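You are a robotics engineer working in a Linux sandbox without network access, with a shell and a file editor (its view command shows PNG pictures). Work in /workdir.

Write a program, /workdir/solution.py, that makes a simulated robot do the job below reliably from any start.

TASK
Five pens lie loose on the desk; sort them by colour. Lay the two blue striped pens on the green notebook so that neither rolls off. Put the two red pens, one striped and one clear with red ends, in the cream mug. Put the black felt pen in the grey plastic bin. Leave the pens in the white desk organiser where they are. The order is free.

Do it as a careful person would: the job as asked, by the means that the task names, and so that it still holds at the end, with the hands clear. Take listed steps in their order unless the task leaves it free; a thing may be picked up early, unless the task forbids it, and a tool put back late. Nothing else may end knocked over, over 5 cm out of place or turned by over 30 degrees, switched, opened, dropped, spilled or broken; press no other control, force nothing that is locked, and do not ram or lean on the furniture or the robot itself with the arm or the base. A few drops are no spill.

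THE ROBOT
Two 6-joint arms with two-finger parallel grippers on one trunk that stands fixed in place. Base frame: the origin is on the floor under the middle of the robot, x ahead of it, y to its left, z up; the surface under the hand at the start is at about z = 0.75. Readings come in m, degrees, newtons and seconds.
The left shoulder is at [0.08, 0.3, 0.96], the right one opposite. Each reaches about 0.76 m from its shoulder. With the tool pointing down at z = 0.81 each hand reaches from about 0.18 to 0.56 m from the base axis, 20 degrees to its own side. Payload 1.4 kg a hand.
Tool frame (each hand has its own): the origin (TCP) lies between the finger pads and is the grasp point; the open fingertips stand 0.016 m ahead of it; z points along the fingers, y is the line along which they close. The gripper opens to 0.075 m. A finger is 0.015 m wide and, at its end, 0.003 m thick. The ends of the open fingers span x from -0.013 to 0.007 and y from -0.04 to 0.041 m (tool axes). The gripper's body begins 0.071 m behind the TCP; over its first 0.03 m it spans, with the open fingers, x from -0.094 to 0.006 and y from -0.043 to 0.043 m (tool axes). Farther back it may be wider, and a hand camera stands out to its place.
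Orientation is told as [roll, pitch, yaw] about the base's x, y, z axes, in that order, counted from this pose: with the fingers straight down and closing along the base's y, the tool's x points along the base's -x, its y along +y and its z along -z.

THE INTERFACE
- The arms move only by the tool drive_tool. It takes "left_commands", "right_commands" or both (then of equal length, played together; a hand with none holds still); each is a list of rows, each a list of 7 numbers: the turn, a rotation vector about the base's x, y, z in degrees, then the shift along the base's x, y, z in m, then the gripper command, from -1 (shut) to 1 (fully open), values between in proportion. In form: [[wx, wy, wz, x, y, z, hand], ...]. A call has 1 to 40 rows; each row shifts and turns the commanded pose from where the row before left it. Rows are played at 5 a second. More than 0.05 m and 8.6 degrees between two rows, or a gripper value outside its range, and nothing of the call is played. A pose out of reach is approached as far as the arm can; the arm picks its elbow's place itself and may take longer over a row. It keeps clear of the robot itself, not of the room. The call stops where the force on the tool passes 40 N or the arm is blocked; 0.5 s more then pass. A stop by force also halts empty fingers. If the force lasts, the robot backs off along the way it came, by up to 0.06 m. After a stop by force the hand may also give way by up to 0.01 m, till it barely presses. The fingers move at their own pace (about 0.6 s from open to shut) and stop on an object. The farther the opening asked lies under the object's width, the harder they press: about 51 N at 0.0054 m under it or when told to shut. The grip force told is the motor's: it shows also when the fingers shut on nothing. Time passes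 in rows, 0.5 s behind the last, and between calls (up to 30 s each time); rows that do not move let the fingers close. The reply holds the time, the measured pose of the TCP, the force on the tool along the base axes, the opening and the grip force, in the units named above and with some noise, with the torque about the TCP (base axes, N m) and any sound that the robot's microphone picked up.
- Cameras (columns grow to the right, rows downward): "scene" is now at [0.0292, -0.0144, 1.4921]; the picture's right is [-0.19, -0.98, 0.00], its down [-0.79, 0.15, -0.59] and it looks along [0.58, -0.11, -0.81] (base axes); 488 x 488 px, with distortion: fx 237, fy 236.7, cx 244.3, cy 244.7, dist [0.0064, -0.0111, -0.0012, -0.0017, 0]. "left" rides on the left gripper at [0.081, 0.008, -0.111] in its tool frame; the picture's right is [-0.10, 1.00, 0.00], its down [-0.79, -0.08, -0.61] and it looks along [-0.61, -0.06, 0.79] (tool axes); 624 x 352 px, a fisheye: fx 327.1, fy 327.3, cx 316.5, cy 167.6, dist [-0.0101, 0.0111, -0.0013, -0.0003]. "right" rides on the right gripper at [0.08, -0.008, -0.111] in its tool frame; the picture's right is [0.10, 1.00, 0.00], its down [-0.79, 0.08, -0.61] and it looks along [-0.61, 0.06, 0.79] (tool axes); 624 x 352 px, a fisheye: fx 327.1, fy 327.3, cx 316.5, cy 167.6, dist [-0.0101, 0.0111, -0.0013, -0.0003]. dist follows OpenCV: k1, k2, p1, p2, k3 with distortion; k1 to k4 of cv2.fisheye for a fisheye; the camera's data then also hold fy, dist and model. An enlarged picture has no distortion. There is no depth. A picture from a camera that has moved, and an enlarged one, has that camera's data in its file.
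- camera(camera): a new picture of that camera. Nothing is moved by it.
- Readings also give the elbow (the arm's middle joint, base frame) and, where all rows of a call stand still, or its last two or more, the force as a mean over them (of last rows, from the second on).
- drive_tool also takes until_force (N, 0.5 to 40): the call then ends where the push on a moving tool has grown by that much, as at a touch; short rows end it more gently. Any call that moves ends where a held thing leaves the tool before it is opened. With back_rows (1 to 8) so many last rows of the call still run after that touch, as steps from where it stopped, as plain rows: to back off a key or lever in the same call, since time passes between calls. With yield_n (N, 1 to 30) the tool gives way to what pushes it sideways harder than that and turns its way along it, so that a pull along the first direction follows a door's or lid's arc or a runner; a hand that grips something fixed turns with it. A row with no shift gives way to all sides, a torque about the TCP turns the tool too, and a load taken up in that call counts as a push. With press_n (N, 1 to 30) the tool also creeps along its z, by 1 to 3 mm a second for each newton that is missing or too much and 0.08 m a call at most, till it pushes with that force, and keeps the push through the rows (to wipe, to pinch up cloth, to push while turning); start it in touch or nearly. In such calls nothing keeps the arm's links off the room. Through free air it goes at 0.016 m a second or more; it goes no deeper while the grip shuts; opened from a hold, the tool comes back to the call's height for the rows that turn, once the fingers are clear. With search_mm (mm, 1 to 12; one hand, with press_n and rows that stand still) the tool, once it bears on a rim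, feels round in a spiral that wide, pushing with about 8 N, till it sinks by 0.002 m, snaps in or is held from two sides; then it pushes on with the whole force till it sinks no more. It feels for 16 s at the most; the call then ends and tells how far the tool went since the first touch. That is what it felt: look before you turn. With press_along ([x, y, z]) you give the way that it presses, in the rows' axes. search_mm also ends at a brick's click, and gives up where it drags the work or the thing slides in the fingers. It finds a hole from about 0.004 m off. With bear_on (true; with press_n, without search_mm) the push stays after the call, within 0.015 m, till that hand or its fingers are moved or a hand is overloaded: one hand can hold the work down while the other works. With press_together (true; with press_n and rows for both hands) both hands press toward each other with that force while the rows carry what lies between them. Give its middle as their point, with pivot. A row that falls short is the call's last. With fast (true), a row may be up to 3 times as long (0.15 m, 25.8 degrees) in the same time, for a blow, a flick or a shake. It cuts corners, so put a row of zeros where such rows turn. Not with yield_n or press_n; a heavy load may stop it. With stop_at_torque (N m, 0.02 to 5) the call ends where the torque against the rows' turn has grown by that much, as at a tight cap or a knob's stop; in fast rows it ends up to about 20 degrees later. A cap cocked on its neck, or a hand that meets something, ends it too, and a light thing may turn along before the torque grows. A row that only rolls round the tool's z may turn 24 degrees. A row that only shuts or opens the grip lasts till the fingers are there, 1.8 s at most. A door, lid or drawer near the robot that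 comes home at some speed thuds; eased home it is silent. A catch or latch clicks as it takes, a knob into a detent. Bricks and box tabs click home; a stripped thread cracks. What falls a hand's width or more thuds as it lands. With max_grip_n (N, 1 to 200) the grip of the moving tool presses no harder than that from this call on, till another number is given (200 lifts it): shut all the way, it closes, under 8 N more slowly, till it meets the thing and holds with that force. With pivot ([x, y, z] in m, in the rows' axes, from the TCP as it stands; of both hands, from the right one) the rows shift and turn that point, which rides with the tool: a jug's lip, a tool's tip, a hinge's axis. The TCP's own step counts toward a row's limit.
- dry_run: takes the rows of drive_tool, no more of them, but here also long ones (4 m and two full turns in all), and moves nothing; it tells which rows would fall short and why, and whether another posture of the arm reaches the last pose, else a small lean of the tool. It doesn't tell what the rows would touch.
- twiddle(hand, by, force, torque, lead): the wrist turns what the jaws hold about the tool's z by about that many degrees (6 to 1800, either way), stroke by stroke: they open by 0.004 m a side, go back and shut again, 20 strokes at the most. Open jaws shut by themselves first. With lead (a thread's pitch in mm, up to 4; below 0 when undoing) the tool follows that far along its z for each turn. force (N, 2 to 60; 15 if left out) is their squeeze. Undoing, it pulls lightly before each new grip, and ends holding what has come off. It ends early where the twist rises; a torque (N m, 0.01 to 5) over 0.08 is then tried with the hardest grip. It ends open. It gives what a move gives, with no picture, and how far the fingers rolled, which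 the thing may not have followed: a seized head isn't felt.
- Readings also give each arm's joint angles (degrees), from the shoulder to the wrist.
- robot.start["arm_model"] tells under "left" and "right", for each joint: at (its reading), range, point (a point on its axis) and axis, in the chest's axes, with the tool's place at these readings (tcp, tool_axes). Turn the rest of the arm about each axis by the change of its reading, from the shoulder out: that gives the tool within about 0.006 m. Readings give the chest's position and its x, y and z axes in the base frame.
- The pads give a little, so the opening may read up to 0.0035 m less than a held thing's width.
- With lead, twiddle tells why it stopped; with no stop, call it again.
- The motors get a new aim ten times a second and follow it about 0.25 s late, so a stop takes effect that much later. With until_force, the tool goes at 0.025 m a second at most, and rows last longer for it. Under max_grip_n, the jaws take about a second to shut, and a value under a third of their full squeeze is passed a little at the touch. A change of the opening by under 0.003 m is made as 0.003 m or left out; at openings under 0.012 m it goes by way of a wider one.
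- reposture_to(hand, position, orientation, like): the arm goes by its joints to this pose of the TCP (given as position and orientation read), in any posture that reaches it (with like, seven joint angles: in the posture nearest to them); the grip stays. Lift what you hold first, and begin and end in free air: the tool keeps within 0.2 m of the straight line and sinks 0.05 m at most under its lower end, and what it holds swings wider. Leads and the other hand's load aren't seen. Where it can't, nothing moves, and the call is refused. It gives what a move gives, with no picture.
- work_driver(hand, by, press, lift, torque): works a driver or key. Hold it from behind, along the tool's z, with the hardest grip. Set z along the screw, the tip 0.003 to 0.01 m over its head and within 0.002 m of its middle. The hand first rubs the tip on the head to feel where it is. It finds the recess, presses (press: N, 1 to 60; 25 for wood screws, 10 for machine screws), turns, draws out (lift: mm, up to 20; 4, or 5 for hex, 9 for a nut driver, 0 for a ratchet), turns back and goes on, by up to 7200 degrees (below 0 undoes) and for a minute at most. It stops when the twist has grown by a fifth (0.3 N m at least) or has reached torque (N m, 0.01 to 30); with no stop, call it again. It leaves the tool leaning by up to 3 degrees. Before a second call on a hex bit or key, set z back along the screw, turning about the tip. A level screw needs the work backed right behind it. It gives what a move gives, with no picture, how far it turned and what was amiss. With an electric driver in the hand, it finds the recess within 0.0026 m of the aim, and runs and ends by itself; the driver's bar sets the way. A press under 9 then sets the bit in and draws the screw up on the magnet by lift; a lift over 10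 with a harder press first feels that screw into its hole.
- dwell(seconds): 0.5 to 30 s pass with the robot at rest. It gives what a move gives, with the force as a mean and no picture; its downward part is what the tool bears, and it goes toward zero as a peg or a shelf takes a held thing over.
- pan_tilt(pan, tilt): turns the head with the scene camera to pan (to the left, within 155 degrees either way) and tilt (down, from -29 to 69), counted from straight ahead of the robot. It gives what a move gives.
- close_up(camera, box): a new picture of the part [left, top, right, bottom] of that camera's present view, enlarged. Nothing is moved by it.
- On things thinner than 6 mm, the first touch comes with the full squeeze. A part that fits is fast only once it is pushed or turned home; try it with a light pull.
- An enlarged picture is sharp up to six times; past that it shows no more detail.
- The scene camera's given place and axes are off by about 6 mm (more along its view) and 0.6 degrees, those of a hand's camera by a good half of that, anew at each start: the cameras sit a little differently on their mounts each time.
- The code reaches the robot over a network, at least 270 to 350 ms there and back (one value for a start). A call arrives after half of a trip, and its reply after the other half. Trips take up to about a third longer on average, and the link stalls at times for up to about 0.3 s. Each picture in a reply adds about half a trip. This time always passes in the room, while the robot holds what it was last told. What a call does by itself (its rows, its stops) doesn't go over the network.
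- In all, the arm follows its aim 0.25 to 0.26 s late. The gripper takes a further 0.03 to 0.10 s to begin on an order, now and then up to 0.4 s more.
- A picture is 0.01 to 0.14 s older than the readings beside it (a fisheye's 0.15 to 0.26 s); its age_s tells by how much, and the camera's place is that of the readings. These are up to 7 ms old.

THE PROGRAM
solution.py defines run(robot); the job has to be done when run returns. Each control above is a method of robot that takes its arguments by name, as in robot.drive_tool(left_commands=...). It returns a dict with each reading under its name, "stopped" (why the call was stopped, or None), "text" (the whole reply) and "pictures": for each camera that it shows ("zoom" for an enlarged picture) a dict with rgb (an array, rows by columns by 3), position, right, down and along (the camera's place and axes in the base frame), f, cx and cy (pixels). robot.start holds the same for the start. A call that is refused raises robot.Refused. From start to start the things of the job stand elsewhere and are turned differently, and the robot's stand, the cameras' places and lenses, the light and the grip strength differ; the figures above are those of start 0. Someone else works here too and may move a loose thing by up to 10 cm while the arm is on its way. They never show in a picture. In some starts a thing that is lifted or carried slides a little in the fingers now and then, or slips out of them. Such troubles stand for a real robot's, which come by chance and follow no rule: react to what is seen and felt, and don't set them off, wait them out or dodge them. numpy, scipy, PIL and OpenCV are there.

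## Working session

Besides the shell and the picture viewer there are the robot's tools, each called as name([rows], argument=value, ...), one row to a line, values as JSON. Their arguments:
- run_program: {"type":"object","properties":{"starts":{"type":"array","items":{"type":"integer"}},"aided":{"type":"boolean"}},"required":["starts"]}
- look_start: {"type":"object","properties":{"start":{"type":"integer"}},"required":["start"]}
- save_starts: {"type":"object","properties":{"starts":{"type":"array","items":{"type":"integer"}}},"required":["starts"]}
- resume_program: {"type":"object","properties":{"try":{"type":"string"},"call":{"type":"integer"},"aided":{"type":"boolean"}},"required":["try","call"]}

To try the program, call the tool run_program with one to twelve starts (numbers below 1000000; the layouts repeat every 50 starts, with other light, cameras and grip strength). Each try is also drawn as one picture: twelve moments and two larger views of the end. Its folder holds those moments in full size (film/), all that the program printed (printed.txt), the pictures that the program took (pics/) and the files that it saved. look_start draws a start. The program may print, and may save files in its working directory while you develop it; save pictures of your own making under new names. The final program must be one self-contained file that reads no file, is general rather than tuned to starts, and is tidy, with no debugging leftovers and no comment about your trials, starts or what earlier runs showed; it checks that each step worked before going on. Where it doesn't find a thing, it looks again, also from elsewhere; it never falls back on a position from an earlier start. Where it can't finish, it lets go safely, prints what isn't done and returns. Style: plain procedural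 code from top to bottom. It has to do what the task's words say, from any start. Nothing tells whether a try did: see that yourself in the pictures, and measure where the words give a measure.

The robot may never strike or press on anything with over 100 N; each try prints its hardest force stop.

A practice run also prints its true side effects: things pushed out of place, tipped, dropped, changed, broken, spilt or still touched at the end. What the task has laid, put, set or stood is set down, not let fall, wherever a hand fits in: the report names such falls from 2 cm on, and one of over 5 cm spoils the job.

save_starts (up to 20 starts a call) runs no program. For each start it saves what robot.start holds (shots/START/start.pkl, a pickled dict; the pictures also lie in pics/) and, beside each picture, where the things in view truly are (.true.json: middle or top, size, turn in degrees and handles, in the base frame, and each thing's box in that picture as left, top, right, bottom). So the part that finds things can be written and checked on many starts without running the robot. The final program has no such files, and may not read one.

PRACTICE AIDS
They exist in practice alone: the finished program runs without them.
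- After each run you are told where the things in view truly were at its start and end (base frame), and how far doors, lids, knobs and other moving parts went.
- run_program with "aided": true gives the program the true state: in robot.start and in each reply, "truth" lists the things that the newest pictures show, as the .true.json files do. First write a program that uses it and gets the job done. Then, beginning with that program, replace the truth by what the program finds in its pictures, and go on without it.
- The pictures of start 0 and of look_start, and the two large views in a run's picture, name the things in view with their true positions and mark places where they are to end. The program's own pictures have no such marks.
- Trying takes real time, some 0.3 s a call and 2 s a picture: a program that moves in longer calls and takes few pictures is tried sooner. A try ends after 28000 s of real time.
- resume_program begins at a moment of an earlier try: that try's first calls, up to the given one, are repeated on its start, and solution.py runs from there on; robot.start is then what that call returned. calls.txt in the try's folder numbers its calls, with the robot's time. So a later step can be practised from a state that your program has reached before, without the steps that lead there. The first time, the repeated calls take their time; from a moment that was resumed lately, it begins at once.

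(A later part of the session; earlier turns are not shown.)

```bash
cd /workdir; cut -c1-260 runs/005_start12/printed.txt | head -110
```

```text
  # survey call 18 t=5.5  mug [-1. -4.] 0.87 bin [ 2. -6.] 0.60 notebook [ 2. -9.] 0.97 [('blue', 'd', 415, -97, 0), ('blue', 'd', 415, -37, 0), ('black', 'd', 415, 23, 0), ('red', 'd', 415, 83, 0), ('red', 'd', 415, 144, 0)]
  # cal [ 0.5  0.1  0.6 -0.3 -0.3  0.1] [-0.2  0.1  0.6 -0.3  0.3  0.2]
  # survey call 47 t=66.9  mug [-2.  3.] 0.86 bin [-0.  1.] 0.59 notebook [1. 3.] 0.95 [('blue', 'd', 415, -89, 0), ('blue', 'd', 415, -28, 0), ('black', 'd', 415, 31, 0), ('red', 'd', 414, 91, 0), ('red', 'd', 414, 151, 0)]
blue [ 0.415 -0.089  0.754] right 0 [-0. -0.] 5.5
   hand sees [-2.5  1.   0. ] 0.4
   touch 1 -0.4 7.5 [-0.12, -0.15, 1.68] 0.5
   touch 2 0.4 6.3 [-0.95, -0.25, 1.69] 0.5
   touch 3 0.9 4.8 [-1.97, -0.61, 1.91] 0.5
   touch 4 1.1 3.0 [0.75, 0.97, 1.87] 0.5
   touch 5 0.4 0.3 [0.03, 0.29, 2.35] 0.5
   touch 6 -0.0 -2.0 [-1.59, -0.2, 2.34] 0.5
   touch 7 1.8 -2.2 [-2.68, -1.01, 3.42] 0.5
   touch 8 3.7 -2.3 [-2.6, -1.35, 4.03] 0.5
   touch 9 5.6 -2.4 [-2.55, -1.1, 4.64] 0.5
   # picked call 65 err [2. 1. 2.] tool [-2.  1. -2.] tilt 88/88 foot 0.775 w 0.0069
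   release cost 5.5
   again (array([0.9, 0.5, 0. ]), np.float64(0.77))
   touch 1 0.2 7.7 [-0.69, 0.14, 1.98] 1.1
   touch 2 -0.9 4.6 [-3.48, 0.29, 1.41] 1.1
   touch 3 0.2 3.7 [-0.13, 0.21, 1.82] 1.1
   touch 4 -0.9 0.6 [-0.2, 0.38, 1.78] 1.1
   touch 5 -0.9 -1.4 [1.43, 0.12, 1.17] 1.1
   touch 6 -0.3 -2.8 [-3.22, 0.04, 2.24] 1.1
   touch 7 1.6 -2.9 [-2.19, 0.21, 2.8] 1.1
   touch 8 3.5 -3.0 [-1.87, -0.21, 3.55] 1.1
   touch 9 5.4 -3.1 [-0.12, -0.05, 4.31] 1.1
   # release call 83 err [ 4. -0.  3.] tool [-2.  3. -3.] tilt 90/90 foot 0.763 w 0.0069 [0.0, -0.9, 2.5]
  # survey call 97 t=143.2  mug [-2.  3.] 0.86 bin [-0.  1.] 0.58 notebook [2. 2.] 0.95 [('blue', 'd', 414, -28, 0), ('red', 'd', 414, 91, 0), ('black', 'd', 415, 30, 0), ('red', 'd', 414, 151, 0), ('blue', 'n', 481, -291, -61)]
blue [ 0.415 -0.029  0.754] right 0 [-0.  0.] 5.5
   hand sees [-1.5 -0.2  0. ] 0.2
   touch 1 0.5 6.2 [-1.9, -0.89, 1.92] 0.6
   touch 2 1.0 4.7 [-1.97, -0.76, 1.72] 0.6
   touch 3 0.7 2.4 [-0.37, -0.08, 1.66] 0.6
   touch 4 1.7 1.4 [0.02, 0.19, 2.1] 0.6
   touch 5 2.0 -0.3 [-0.04, -0.04, 1.92] 0.6
   touch 6 2.7 -1.6 [1.77, 1.5, 3.16] 0.6
   touch 7 4.5 -1.8 [1.74, 1.32, 3.3] 0.6
   # picked call 112 err [-0.  1.  1.] tool [ 0.  1. -1.] tilt 88/89 foot 0.775 w 0.0069
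   release cost 5.5
   again (array([-0.3,  2.2,  0. ]), np.float64(0.54))
   touch 1 -1.5 6.5 [-0.74, 0.02, 2.05] 1.3
   touch 2 -0.9 5.2 [-0.61, -0.06, 1.72] 1.3
   touch 3 -0.8 3.3 [0.01, -0.54, 1.86] 1.3
   touch 4 -0.2 1.9 [-0.85, -0.17, 1.85] 1.3
   touch 5 -0.3 -0.2 [0.2, -0.29, 1.83] 1.3
   touch 6 -0.2 -2.1 [0.21, 0.04, 1.74] 1.3
   touch 7 0.9 -3.0 [-1.4, -0.42, 3.82] 1.3
   touch 8 2.7 -3.2 [-1.69, -0.28, 4.38] 1.3
   touch 9 4.7 -3.2 [-1.9, -0.16, 4.62] 1.3
   # release call 131 err [ 3. -0.  4.] tool [-1.  3. -4.] tilt 90/90 foot 0.763 w 0.0069 [-1.4, -0.3, 2.3]
  # survey call 146 t=218.2  mug [-2.  3.] 0.86 bin [-0.  1.] 0.58 notebook [1. 2.] 0.95 [('red', 'd', 414, 91, 0), ('red', 'd', 414, 151, 0), ('black', 'd', 415, 30, 0), ('blue', 'n', 481, -291, -61), ('blue', 'n', 443, -302, -61)]
red [0.415 0.091 0.754] left 0 [-0.037  0.17 ] 6.2
   hand sees [-0.  -0.7  0. ] -0.3
   touch 1 0.2 8.7 [-2.42, 0.46, 2.06] 1.5
   touch 2 0.2 6.7 [-2.23, 0.65, 1.71] 1.5
   touch 3 0.6 5.1 [-0.81, 0.07, 1.63] 1.5
   touch 4 0.3 2.9 [0.05, -0.47, 1.73] 1.5
   touch 5 0.8 1.4 [1.01, -0.73, 1.76] 1.5
   touch 6 -0.1 -1.5 [-0.8, -0.4, 1.26] 1.5
   touch 7 0.9 -2.5 [-2.44, 0.24, 3.06] 1.5
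   touch 8 2.9 -2.5 [-2.1, 0.25, 3.27] 1.5
   touch 9 4.7 -2.7 [-1.61, 0.33, 4.03] 1.5
   # picked call 165 err [ 2. -2.  2.] tool [-2. -2. -2.] tilt 89/89 foot 0.777 w 0.0069
   release cost 5.1
   again None
   # release call 175 err [ 2. -5.  5.] tool [-5. -6. -2.] tilt 167/13 foot 0.759 w 0.0069 [-0.3, -0.9, 3.0]
  # survey call 189 t=291.7  mug [-2.  3.] 0.69 bin [-0.  1.] 0.58 notebook [1. 3.] 0.95 [('red', 'd', 414, 151, 0), ('black', 'd', 415, 30, 0), ('blue', 'n', 481, -291, -61), ('blue', 'n', 443, -302, -61)]
red [0.415 0.152 0.754] left 0 [-0.037 -0.08 ] 6.2
   hand sees [-1.3 -0.7  0. ] -0.1
   touch 1 0.1 9.2 [0.47, -0.23, 1.75] 1.5
   touch 2 0.8 7.9 [-0.88, -0.17, 1.95] 1.5
   touch 3 1.7 6.8 [-0.18, -0.17, 1.79] 1.5
   touch 4 1.3 4.4 [-0.17, 0.16, 2.38] 1.5
   touch 5 0.1 1.2 [-3.33, 0.93, 1.95] 1.5
   touch 6 1.3 0.4 [-0.42, 0.01, 1.87] 1.5
   touch 7 0.1 -2.8 [-1.81, 0.55, 1.6] 1.5
   touch 8 1.8 -3.1 [-1.97, 0.9, 3.22] 1.5
   touch 9 3.6 -3.3 [-2.0, 0.61, 3.79] 1.5
   touch 10 5.8 -3.1 [-3.67, 1.4, 4.13] 1.5
   # picked call 209 err [ 2. -2.  2.] tool [-2. -2. -2.] tilt 89/89 foot 0.777 w 0.0069
   release cost 5.1
   ## call 210 stopped in row 5 (left hand): the held thing left the tool; the commanded pose is now the measured one []
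setback: the left hand stopped: stopped in row 5 (left hand): the held thing left the tool; the commanded pose is now the measured one
  # survey call 221 t=345.9  mug [-2.  3.] 0.69 bin [-0.  1.] 0.58 notebook [1. 3.] 0.95 [('red', 'd', 484, 120, -3), ('black', 'd', 415, 30, 0), ('blue', 'n', 481, -291, -61), ('blue', 'n', 443, -302, -61)]
red [0.484 0.12  0.754] left -4 [-0.037  3.763] 6.2
   hand sees [-0.9 -0.3  0. ] 0.2
   touch 1 -0.1 9.2 [-3.88, 1.2, 1.25] 0.4
   touch 2 -1.2 6.1 [-1.43, 0.58, 1.09] 0.4
   touch 3 -0.6 4.7 [-6.15, 1.96, 1.31] 0.4
   touch 4 1.2 4.5 [-2.14, 0.38, 0.8] 0.4
   touch 5 -0.3 1.0 [-3.49, 0.83, 1.37] 0.4
   touch 6 -1.0 -1.7 [-5.72, 2.28, 0.59] 0.4
   touch 7 0.4 -2.3 [-3.43, 1.0, 2.06] 0.4
   touch 8 2.1 -2.6 [-1.25, 0.17, 2.51] 0.4
   touch 9 3.9 -2.8 [-1.04, 0.36, 3.36] 0.4
   touch 10 5.9 -2.8 [4.05, -1.56, 4.2] 0.4
   # picked call 239 err [ 1. -2.  2.] tool [-2. -2. -2.] tilt 88/88 foot 0.772 w 0.0067
   release cost 5.1
   again (array([1.5, 0. , 0. ]), np.float32(0.63))
   # release call 251 err [ 2. -4.  4.] tool [-4. -4.  1.] tilt 166/14 foot 0.757 w 0.0067 [-0.9, -0.5, 2.3]
  # survey call 265 t=419.0  mug [-2.  3.] 0.60 bin [-0.  1.] 0.58 notebook [1. 3.] 0.96 [('black', 'd', 415, 30, 0), ('blue', 'n', 481, -291, -61), ('blue', 'n', 443, -302, -61)]
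black [0.415 0.031 0.754] left 0 [-0.045 -0.045] 35.8
setback: the pen is not where it was
  # survey call 278 t=441.6  mug [-2.  3.] 0.60 bin [-0.  1.] 0.58 notebook [1. 3.] 0.95 [('black', 'd', 415, 30, 0), ('blue', 'n', 481, -291, -61), ('blue', 'n', 443, -302, -61)]
black [0.415 0.031 0.754] left 0 [-0.045 -0.048] 35.9
setback: the pen is not where it was
  # survey call 291 t=463.6  mug [-2.  3.] 0.60 bin [-0.  1.] 0.58 notebook [1. 2.] 0.95 [('black', 'd', 414, 30, 0), ('blue', 'n', 481, -291, -61), ('blue', 'n', 443, -302, -61)]
black [0.415 0.031 0.754] left 0 [-0.045 -0.099] 35.8
setback: the pen is not where it was
```

```bash
cd /workdir && cat build.sh && wc -l src/* && cat src/p1_model.py src/p1b_search.py src/p2_vision.py
```

```text
#!/bin/bash
# usage: build.sh [dbg]
cd /workdir; cat src/p1_model.py src/p1b_search.py src/p2_vision.py src/p3_plan.py src/p4_motion.py src/p5_job.py > dev/lib.py
cp dev/lib.py solution.py; [ "$1" = dbg ] && cat src/dbg.py >> solution.py
python3 -c "import ast;ast.parse(open('solution.py').read())" && wc -l solution.py
   81 src/dbg.py
  122 src/p1_model.py
   20 src/p1b_search.py
  298 src/p2_vision.py
  165 src/p3_plan.py
  277 src/p4_motion.py
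   70 src/p5_job.py
 1033 total
"""Sort five loose pens: blue onto the notebook, red into the mug, black into the bin.

The head camera finds the things, the pens serve as marks that tie both arms to its view, and each
grasp is chosen together with the pose in which that pen can be set down. Units are metres and degrees.
"""
import cv2
import numpy as np
from scipy import ndimage
from scipy.optimize import least_squares
from scipy.spatial.transform import Rotation

# ---------------------------------------------------------------- the things

DESK = 0.75
UP = np.array([0.0, 0.0, 1.0])
PEN_RADIUS, PEN_HALF = 0.004, 0.073
PEN_MARKS = np.array([-0.068, 0.0615])  # middle of the cap and end of the barrel, from the pen's middle
BOOK_HALF, BOOK_HEIGHT = np.array([0.105, 0.0765]), 0.013
MUG_RADIUS, MUG_HEIGHT = 0.039, 0.095
BIN_HALF, BIN_HEIGHT = np.array([0.1175, 0.075]), 0.125
# Side, back, low front and front cheek of the bin: middle (u, |v|), half sizes and height.
BIN_WALLS = [(0, 0.0715, 0.1175, 0.0035, 0.125), (-0.1125, 0, 0.005, 0.075, 0.125),
             (0.1135, 0, 0.004, 0.075, 0.072), (0.114, 0.067, 0.0035, 0.008, 0.125)]
FLOOR = {"desk": 0.0, "notebook": BOOK_HEIGHT, "mug": 0.006, "bin": 0.003}
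GOAL = {"blue": "notebook", "red": "mug", "black": "bin"}
COUNT = {"blue": 2, "red": 2, "black": 1}

# ---------------------------------------------------------------- the arms

SIDE = {"left": 1.0, "right": -1.0}
DOWN = np.diag([-1.0, 1.0, -1.0])
LIMITS = np.array([[-120, 120], [-88, 118], [2, 175], [-88, 88], [-88, 88], [-118, 118]], float)
UPPER_ARM, FOREARM, FOREARM_BEND, WRIST_LINK = 0.264, np.hypot(0.245, 0.06), np.arctan2(0.06, 0.245), 0.074
WRIST_TO_TCP = np.array([0.044, 0.0, 0.1663])
PINCH = np.array([0.0, 0.0, 0.012])  # where a pen taken from a flat top sits in the tool frame
FULL_OPENING = 0.075


def beads(first, last, count):
    """A row of spheres (x, y, z, radius), given in millimetres."""
    return np.linspace(first, last, count) / 1000


FINGER = np.vstack([beads([-7, 1, 12, 4], [1, 1, 12, 4], 2), beads([-14, 2, 0, 5], [1, 2, 0, 5], 2),
                    beads([-24, 4, -14, 6], [-1, 4, -14, 6], 3), beads([-38, 6, -29, 8], [-4, 6, -29, 8], 4),
                    beads([-53, 9, -44, 11], [-8, 9, -44, 11], 4), beads([-70, 12, -62, 15], [-12, 12, -62, 15], 4)])
PALM = np.vstack([beads([-80, -35, -84, 15], [-80, 35, -84, 15], 5), beads([-8, -35, -84, 15], [-8, 35, -84, 15], 5),
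                  beads([-44, -28, -88, 22], [-44, 28, -88, 22], 3), beads([-44, 0, -105, 33], [-44, 0, -180, 36], 4),
                  beads([-5, 0, -122, 9], [60, 0, -118, 10], 4), beads([85, 0, -115, 23], [85, 0, -115, 23], 1)])
WRIST = np.vstack([beads([65, 0, 0, 42], [55, 0, 40, 36], 2), beads([0, 0, 74, 42], [-36, 0, 0, 22], 3)])
BELOW_ELBOW = beads([0, 0, 45, 55], [210, 0, 60, 38], 6)
ABOVE_ELBOW = beads([0, 0, 0, 50], [0, 0, -180, 40], 4)


def turn(axes, angles):
    return Rotation.from_euler(axes, angles, degrees=True).as_matrix()


def heading(yaw):
    a = np.radians(yaw)
    return np.stack([np.cos(a), np.sin(a), 0 * a], -1)


def shoulder(hand):
    return np.array([0.06, 0.3 * SIDE[hand], 0.96])


def forward(hand, joints):
    """TCP positions and tool axes for rows of six joint angles."""
    q = np.atleast_2d(joints)
    a = np.radians(q)
    fore, wrist = a[:, 1] + a[:, 2] - FOREARM_BEND, a[:, 1:4].sum(1)
    out = 0.02 + UPPER_ARM * np.sin(a[:, 1]) + FOREARM * np.sin(fore) + WRIST_LINK * np.sin(wrist)
    up = UPPER_ARM * np.cos(a[:, 1]) + FOREARM * np.cos(fore) + WRIST_LINK * np.cos(wrist)
    axes = turn("ZYX", np.c_[q[:, 0], np.degrees(wrist) - 180, q[:, 4]]) @ turn("z", q[:, 5:]) @ DOWN
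    return shoulder(hand) + out[:, None] * heading(q[:, 0]) + up[:, None] * UP + axes @ WRIST_TO_TCP, axes


def inverse(hand, position, axes):
    """Joint angles for rows of tool poses, and the degrees left to the nearest limit (below 0: out of reach)."""
    axes = np.reshape(axes, (-1, 3, 3))
    wrist = np.atleast_2d(position) - axes @ WRIST_TO_TCP - shoulder(hand)
    swing = np.arctan2(wrist[:, 1], wrist[:, 0])
    m = turn("z", -np.degrees(swing)[:, None]) @ axes @ DOWN
    pitch = np.arctan2(m[:, 0, 2], m[:, 2, 2])
    out = np.hypot(wrist[:, 0], wrist[:, 1]) - 0.02 + WRIST_LINK * np.sin(pitch)
    up = wrist[:, 2] + WRIST_LINK * np.cos(pitch)
    stretch = (out ** 2 + up ** 2 - UPPER_ARM ** 2 - FOREARM ** 2) / (2 * UPPER_ARM * FOREARM)
    bend = np.arccos(np.clip(stretch, -1, 1))
    lift = np.arctan2(out, up) - np.arctan2(FOREARM * np.sin(bend), UPPER_ARM + FOREARM * np.cos(bend))
    elbow = bend + FOREARM_BEND
    q = np.degrees(np.c_[swing, lift, elbow, pitch + np.pi - lift - elbow,
                         np.arcsin(np.clip(-m[:, 1, 2], -1, 1)), np.arctan2(m[:, 1, 0], m[:, 1, 1])])
    spare = np.minimum(q - LIMITS[:, 0], LIMITS[:, 1] - q).min(1)
    return q, np.minimum(spare, np.degrees(bend) - 12 - 100 * np.maximum(stretch - 1, 0))


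def carried(origin, axes, points):
    """Points given in moving frames, in the base frame."""
    return origin[:, None] + points[..., :3] @ axes.transpose(0, 2, 1)


def arm_spheres(hand, joints, opening):
    """Middles and radii of the spheres that cover the fingers (listed first), hand, wrist and arm."""
    q = np.atleast_2d(joints)
    tcp, axes = forward(hand, q)
    finger = FINGER + [0, opening / 2, 0, 0]
    tool = np.vstack([finger, finger * [1, -1, 1, 1], PALM])
    lift = np.radians(q[:, 1:2])
    elbow = shoulder(hand) + (0.02 + UPPER_ARM * np.sin(lift)) * heading(q[:, 0]) + UPPER_ARM * np.cos(lift) * UP
    parts = [carried(tcp, axes, tool),
             carried(tcp - axes @ WRIST_TO_TCP, turn("ZY", np.c_[q[:, 0], q[:, 1:4].sum(1) - 180]), WRIST),
             carried(elbow, turn("ZY", np.c_[q[:, 0], q[:, 1:3].sum(1) - 90]), BELOW_ELBOW),
             carried(elbow, turn("ZY", q[:, :2]), ABOVE_ELBOW)]
    return np.concatenate(parts, 1), np.r_[tool[:, 3], WRIST[:, 3], BELOW_ELBOW[:, 3], ABOVE_ELBOW[:, 3]]


def local(points, thing):
    """Points in the frame of a thing that stands on the desk."""
    return (points - thing["centre"]) @ turn("z", thing["yaw"])


def search(cost, low, high, tribes=8, rounds=80):
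    """Differential evolution in separate tribes of 30; cost takes rows of parameters."""
    rng = np.random.default_rng(0)
    low, high, count = np.array(low, float), np.array(high, float), 30 * tribes
    rows = rng.uniform(low, high, (6 * count, len(low)))
    costs = cost(rows)
    keep = rng.permutation(np.argsort(costs)[:count])
    rows, costs, tribe = rows[keep], costs[keep], np.arange(count) // 30
    for _ in range(rounds):
        leader = 30 * tribe + np.argsort(costs.reshape(-1, 30), axis=1)[tribe, rng.integers(5, size=count)]
        one, other = 30 * tribe + rng.integers(30, size=(2, count))
        trial = rows + rng.uniform(0.4, 0.9, (count, 1)) * (rows[leader] - rows + rows[one] - rows[other])
        trial = np.where(rng.random(rows.shape) < 0.9, trial, rows)
        trial = np.where(trial < low, (rows + low) / 2, np.where(trial > high, (rows + high) / 2, trial))
        trial_costs = cost(trial)
        better = trial_costs < costs
        rows[better], costs[better] = trial[better], trial_costs[better]
    return rows[costs.argmin()], costs.min()


# ---------------------------------------------------------------- pictures

def project(picture, points):
    """Pixels at which points of the base frame show."""
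    d = (np.asarray(points) - picture["position"]) @ np.array([picture[k] for k in ("right", "down", "along")]).T
    x, y, z = d[..., 0], d[..., 1], d[..., 2]
    if picture.get("model") == "fisheye":
        r = np.hypot(x, y) + 1e-12
        angle = np.arctan2(r, z)
        scale = angle * np.polyval([*picture["dist"][::-1], 1], angle ** 2) / r
    else:
        scale = 1 / np.maximum(z, 1e-3)
    return np.stack([x * scale * picture["f"] + picture["cx"],
                     y * scale * picture.get("fy", picture["f"]) + picture["cy"]], -1)


def sample(picture, points, layer="log"):
    """A layer of the picture, read at a two-dimensional array of points."""
    pixels = project(picture, points).astype(np.float32)
    return cv2.remap(picture[layer], pixels[..., 0], pixels[..., 1], cv2.INTER_LINEAR, borderMode=cv2.BORDER_REPLICATE)


def visible(picture, points):
    return sample(picture, points, "clear") > 0.5


def colour_cast(rgb):
    """The commonest tint of a picture, which is that of the grey desk."""
    log = np.log(rgb[(rgb.max(2) < 230) & (rgb.min(2) > 25)][::7] + 12.0)
    if not len(log):
        return np.zeros(3)
    tints = log - log.mean(1, keepdims=True)
    cast = np.median(tints, 0)
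    for _ in range(5):
        off = np.linalg.norm(tints - cast, axis=1)
        cast = np.median(tints[off <= np.percentile(off, 40)], 0)
    return cast


def develop(picture, cast):
    """Add two layers: the white-balanced log of the colours, and a mask of the pixels that can be used."""
    clear = np.zeros(picture["rgb"].shape[:2], np.float32)
    clear[2:-2, 2:-2] = 1
    return dict(picture, log=(np.log(picture["rgb"] + 12.0) - cast).astype(np.float32), clear=clear)


def tint(log, colour):
    r, g, b = log[..., 0], log[..., 1], log[..., 2]
    if colour == "red":
        return r - g - 1.5 * np.maximum(np.abs(g - b - 0.11) - 0.08, 0)
    if colour == "blue":
        return 0.75 * np.minimum(b - r, 3 * (b - g))
    if colour == "cream":
        return g - b - 2 * np.maximum(np.abs(r - g - 0.06) - 0.06, 0)
    return g - np.maximum(r, b)


def level_grid(centre, half, step, z):
    """A square of points at height z; rows run along x and columns along y."""
    ticks = np.arange(-round(half / step), round(half / step) + 1) * step
    x, y = np.meshgrid(centre[0] + ticks, centre[1] + ticks, indexing="ij")
    return np.dstack([x, y, np.full_like(x, z)])


def shifted(image, rows, columns):
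    """The image as read so many rows and columns farther on."""
    return cv2.warpAffine(image, np.array([[1, 0, -columns], [0, 1, -rows]], float), image.shape[1::-1],
                          borderMode=cv2.BORDER_REPLICATE)


# ---------------------------------------------------------------- finding the notebook, the mug and the bin

def find_notebook(picture, centre, half):
    """Fit the cover's rectangle to the green patch."""
    step = 0.002
    grid = level_grid(centre, half, step, DESK + BOOK_HEIGHT)
    seen = visible(picture, grid)
    green = (tint(cv2.GaussianBlur(sample(picture, grid), (0, 0), 1), "green") > 0.2) & seen
    green = ndimage.binary_fill_holes(ndimage.binary_opening(green, iterations=3))
    labels, count = ndimage.label(green)
    if not count:
        return None
    patch = labels == 1 + np.bincount(labels.ravel())[1:].argmax()
    if patch.sum() * step ** 2 < 0.006:
        return None
    middle = grid[patch].mean(0)
    near = seen & (np.linalg.norm(grid - middle, axis=2) < 0.22)
    points, votes = grid[near][::3], np.where(green[near][::3], 1.0, -1.0)

    def misfit(rows):
        inner = BOOK_HALF - np.abs((points[:, :2] - rows[:, None, :2]) @ turn("z", rows[:, 2:])[:, :2, :2])
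        return -np.clip(inner.min(2) / 0.004 + 0.5, 0, 1) @ votes

    low, high = np.r_[middle[:2] - 0.08, -100], np.r_[middle[:2] + 0.08, 100]
    best, score = search(misfit, low, high, tribes=1, rounds=35)
    return {"centre": np.r_[best[:2], DESK], "yaw": best[2], "score": -score * 3 * step ** 2 / (4 * BOOK_HALF.prod())}


def find_mug(picture, centre, half):
    """Fit the outline of an upright cylinder to the cream patch, then see on which side the handle is."""
    step = 0.0015
    grid = level_grid(centre, half, step, DESK + MUG_HEIGHT)
    log = cv2.GaussianBlur(picture["log"], (0, 0), 1)
    bright = log.mean(2) - np.percentile(log.mean(2), 25)
    cream = np.clip(np.minimum((tint(log, "cream") - 0.1) / 0.04, (bright - 0.25) / 0.1), -1, 1)
    picture = dict(picture, cream=(cream * picture["clear"]).astype(np.float32))
    votes = sample(picture, grid, "cream")
    rim = grid[np.unravel_index(cv2.blur(votes, (45, 45)).argmax(), votes.shape)]
    offsets = level_grid([0, 0], 0.14, step, 0)
    eye = picture["position"]
    for _ in range(2):
        outside = np.full(offsets.shape[:2], 1.0)
        for depth in np.linspace(0, MUG_HEIGHT - 0.006, 12):
            shrink = (eye[2] - rim[2]) / (eye[2] - rim[2] + depth)
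            slide = (eye - rim) * (1 - shrink) * [1, 1, 0]
            outside = np.minimum(outside, np.linalg.norm(offsets - slide, axis=2) - MUG_RADIUS * shrink)
        kernel = (outside < 0).astype(np.float32) - ((outside > 0) & (outside < 0.006))
        fit = cv2.filter2D(votes, -1, kernel, borderType=cv2.BORDER_CONSTANT) / np.abs(kernel).sum()
        rim = grid[np.unravel_index(fit.argmax(), fit.shape)]
    if fit.max() < 0.3:
        return None
    foot = np.r_[rim[:2], DESK]
    yaws, bow = np.arange(0.0, 360, 4), np.radians(np.linspace(-70, 70, 12))
    handle = (foot + heading(yaws)[:, None] * (0.042 + 0.029 * np.cos(bow))[:, None]
              + UP * (0.052 + 0.027 * np.sin(bow))[:, None])
    on_rim_level = eye + (handle - eye) * ((rim[2] - eye[2]) / (handle[..., 2:] - eye[2]))
    cells = np.moveaxis((on_rim_level - rim - offsets[0, 0])[..., :2] / step, 2, 0)
    sticks_out = ndimage.map_coordinates(outside, cells, order=1, mode="nearest") > 0.003
    support = ndimage.uniform_filter1d((sample(picture, handle, "cream") * sticks_out).sum(1), 3, mode="wrap")
    return {"centre": foot, "yaw": yaws[support.argmax()], "score": fit.max()}


def fit_bin_rim(picture, centre, half, yaw):
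    """The best place for a bin that faces this way: a bright rim on three sides of a plain inside."""
    step = 0.002
    grid = level_grid([0, 0], half, step, DESK + BIN_HEIGHT) @ turn("z", yaw).T + [centre[0], centre[1], 0]
    light, plain, clear = cv2.split(sample(picture, grid, "bin"))
    length, width = (BIN_HALF - 0.0015) / step

    def rim(rows, columns, size):
        rises = [light - shifted(light, sign * rows / step, sign * columns / step) for sign in (0.006, -0.006)]
        line = np.clip(rises[0] / 0.15, -0.5, 1) + np.clip(rises[1] / 0.15, -0.5, 1)
        return cv2.blur(line / 2 * clear + 0.25 * (1 - clear), size)

    long_rim, short_rim = rim(0, 1, (1, int(1.95 * length) | 1)), rim(1, 0, (int(1.9 * width) | 1, 1))
    sides = np.array([shifted(long_rim, 0, width), shifted(long_rim, 0, -width), shifted(short_rim, -length, 0)])
    inside = cv2.blur(plain * clear + 0.6 * (1 - clear), (int(1.7 * width) | 1, int(1.7 * length) | 1))
    fit = (sides.mean(0) + sides.min(0)) / 2 * inside
    return {"centre": grid[np.unravel_index(fit.argmax(), fit.shape)] - BIN_HEIGHT * UP, "yaw": yaw, "score": fit.max()}


def fit_bin_outline(picture, rough):
    """Refine the bin's place until its outline lies where bright plastic meets the darker desk."""
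    corners = np.array([[u * (BIN_HALF[0] - inset), v * (BIN_HALF[1] - inset), z] for u in (1, -1) for v in (1, -1)
                        for inset, z in ((0.0055, 0.001), (0.0, BIN_HEIGHT))])
    pixels = project(picture, rough["centre"] + corners @ turn("z", rough["yaw"]).T).astype(np.float32)
    hull = cv2.convexHull(pixels, returnPoints=False).ravel()
    points, inward = [], []
    for i, j in zip(hull, np.roll(hull, -1)):
        points.append(np.linspace(corners[i], corners[j], 22)[1:-1])
        normal = (pixels[j] - pixels[i])[::-1] * [1, -1] / np.linalg.norm(pixels[j] - pixels[i])
        inward += [normal * np.sign(normal @ (pixels.mean(0) - pixels[i]))] * 20

    def misfit(rows):
        edge = project(picture, carried(rows * [1, 1, 0] + DESK * UP, turn("z", rows[:, 2:]), np.vstack(points)))
        within, without = (cv2.remap(picture["bin"], (edge + reach * np.array(inward)).astype(np.float32), None,
                                     cv2.INTER_LINEAR) for reach in (1.3, -1.3))
        return -(np.tanh((within[..., 0] - without[..., 0]) / 0.5) * within[..., 2] * without[..., 2]).sum(1)

    guess, reach = np.r_[rough["centre"][:2], rough["yaw"]], np.array([0.016, 0.016, 3])
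    best, _ = search(misfit, guess - reach, guess + reach, tribes=3, rounds=30)
    return dict(rough, centre=np.r_[best[:2], DESK], yaw=best[2])


def find_bin(picture, centre, half):
    """Turn the rim's outline through all headings; the yaw found points to the low front."""
    light = picture["log"].mean(2)
    smooth = cv2.GaussianBlur(picture["log"], (0, 0), 1)
    rough = cv2.blur(np.abs(smooth.mean(2) - cv2.GaussianBlur(light, (0, 0), 2.5)), (5, 5))
    plain = (rough < 0.05) & (np.ptp(smooth, axis=2) < 0.16) & (light > np.percentile(light, 20) + 0.15)
    picture = dict(picture, bin=np.dstack([cv2.GaussianBlur(light, (0, 0), 0.7), plain, picture["clear"]]))
    best = max((fit_bin_rim(picture, centre, half, yaw) for yaw in np.arange(0, 360, 2.5)), key=lambda b: b["score"])
    return fit_bin_outline(picture, best) if best["score"] > 0.3 else None


# ---------------------------------------------------------------- finding pens

ACROSS = np.arange(-0.009, 0.0091, 0.0005)


def pen_strip(picture, cap, axis, along, normal=UP):
    return sample(picture, cap + along[None, :, None] * axis + ACROSS[:, None, None] * np.cross(normal, axis))


def trace_pen(picture, cap, axis, colour):
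    """Centre a rough guess on the barrel and measure its cap and its end; None if no such pen lies there."""
    along = np.arange(-0.005, 0.1245, 0.001)
    blend = np.linspace(0, 1, len(ACROSS))[:, None, None]
    for _ in range(4):
        strip = pen_strip(picture, cap, axis, along).reshape(len(ACROSS), 13, 10, 3).mean(2)
        relief = strip - strip[:4].mean(0) * (1 - blend) - strip[-4:].mean(0) * blend
        relief = np.maximum(-relief.mean(2), 0) if colour == "black" else np.abs(relief).max(2)
        weight = np.clip(relief / (relief.max(0) + 1e-6) - 0.35, 0, 0.35) + 1e-6
        stations, offsets, trust = along.reshape(13, 10).mean(1), ACROSS @ weight / weight.sum(0), np.ones(13)
        for _ in range(4):
            line = np.polyfit(stations, offsets, 1, w=trust)
            trust = 1 / np.hypot(1, (offsets - np.polyval(line, stations)) / 0.0005)
        side = np.cross(UP, axis)
        cap, axis = cap + side * line[1], (axis + side * line[0]) / np.hypot(1, line[0])

    along = np.arange(-0.06, 0.22, 0.0005)
    strip = pen_strip(picture, cap, axis, along)
    core = np.abs(ACROSS) < 0.0026
    light = -strip.mean(2) if colour == "black" else strip.max(2)
    rises = light[core].mean(0) - np.array([light[2:7].mean(0), light[-7:-2].mean(0)])

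    def peak(values, low, high):
        i = np.argmax(np.where((along > low) & (along < high), values, -9))
        return along[i], values[i]

    def ridge(low, high, percent=50):
        return np.percentile(rises.min(0)[(along > low) & (along < high)], percent)

    if colour == "black":
        band = np.r_[np.full(16, 1 / 32), np.full(11, -1 / 11), np.full(16, 1 / 32)]
        start, mark = peak(ndimage.correlate1d(rises.mean(0), band), -0.012, 0.03)
        start -= 0.008
    else:
        start, mark = peak(ndimage.uniform_filter1d(tint(strip[core].mean(0), colour), 20), -0.008, 0.008)
    edge = np.r_[np.ones(12), 0, -np.ones(12)] / 12
    end, drop = peak(ndimage.correlate1d(rises.mean(0), edge), start + 0.115, start + 0.145)
    marks = cap + np.outer([start, end], axis)
    body, weakest = ridge(start + 0.015, end - 0.005), ridge(start + 0.015, end - 0.005, 15)
    beyond = max(ridge(start - 0.035, start - 0.01), ridge(end + 0.018, end + 0.045))
    solid = weakest > 0.12 if colour == "black" else body > 0.04 and weakest > -0.03
    if not (solid and mark > 0.25 and drop > 0.08 and beyond < 0.05 + 0.3 * body and visible(picture, marks[None]).all()):
        return None
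    return {"colour": colour, "centre": marks.mean(0) - PEN_MARKS.mean() * axis, "marks": marks,
            "yaw": np.degrees(np.arctan2(axis[1], axis[0])), "score": mark}


def coloured_cap_guesses(picture, grid, top, colour):
    """Each small patch of the colour, with the direction in which a bright barrel leaves it."""
    strength = cv2.GaussianBlur(tint(top, colour), (0, 0), 1.5)
    spots = (strength > 0.27) & (strength > 0.6 * ndimage.maximum_filter(strength, 21)) & visible(picture, grid)
    _, _, boxes, middles = cv2.connectedComponentsWithStats(spots.astype(np.uint8))
    axes = heading(np.arange(0, 360, 1.5))
    rays = (axes[:, None, None] * np.arange(0.01, 0.12, 0.004)[:, None, None]
            + np.cross(UP, axes)[:, None, None] * np.array([-0.0075, -0.002, 0, 0.002, 0.0075])[:, None])
    guesses = []
    for box, (column, row) in zip(boxes[1:], middles[1:]):
        if 15 < box[4] < 170 and max(box[2:4]) <= 20:
            cap = grid[round(row), round(column)]
            light = sample(picture, cap + rays.reshape(len(axes), -1, 3)).reshape(rays.shape).max(3)
            ridge = light[..., 1:4].mean(2) - np.maximum(light[..., 0], light[..., 4])
            guesses.append((cap, axes[np.clip(ridge, -0.05, 0.25).mean(1).argmax()]))
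    return guesses


def dark_bar_guesses(grid, top):
    """Both ends of each dark bar that is about as long as a pen."""
    light = cv2.GaussianBlur(top.mean(2), (0, 0), 1.3)[::2, ::2].copy()
    best, best_yaw = np.zeros(light.shape), np.zeros(light.shape)
    ticks = np.arange(-49, 49.1, 0.5)
    for yaw in np.arange(0.0, 180, 3):
        x, y, _ = heading(yaw)
        ridge = np.minimum(shifted(light, -3.5 * y, 3.5 * x), shifted(light, 3.5 * y, -3.5 * x)) - light
        kernel = np.zeros((101, 101), np.float32)
        np.add.at(kernel, tuple(np.rint(50 + np.outer([x, y], ticks)).astype(int)), np.where(np.abs(ticks) <= 33, 1, -1))
        fit = cv2.filter2D(np.clip(ridge, -0.1, 0.3), -1, kernel / 133, borderType=cv2.BORDER_CONSTANT)
        best_yaw[fit > best] = yaw
        best = np.maximum(best, fit)
    guesses = []
    for row, column in zip(*np.nonzero((best > 0.1) & (best == ndimage.maximum_filter(best, 15)))):
        for axis in heading(best_yaw[row, column] + np.array([0, 180])):
            guesses.append((grid[2 * row, 2 * column] - 0.062 * axis, axis))
    return guesses


def same_pen(one, other, slack=0.006):
    apart = local(other["centre"], one)
    return one["colour"] == other["colour"] and abs(apart[0]) < 0.05 and abs(apart[1]) < slack


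def find_pens(picture, centre, half, z, colours=tuple(COUNT)):
    """The pens that lie level, with their axes at height z, in a square around the centre."""
    grid = level_grid(centre, half, 0.001, z)
    top = sample(picture, grid)
    pens = []
    for colour in colours:
        guesses = dark_bar_guesses(grid, top) if colour == "black" else coloured_cap_guesses(picture, grid, top, colour)
        traced = [trace_pen(picture, cap, axis, colour) for cap, axis in guesses]
        for pen in sorted(filter(None, traced), key=lambda pen: -pen["score"]):
            if not any(same_pen(known, pen) for known in pens):
                pens.append(pen)
    return pens
```

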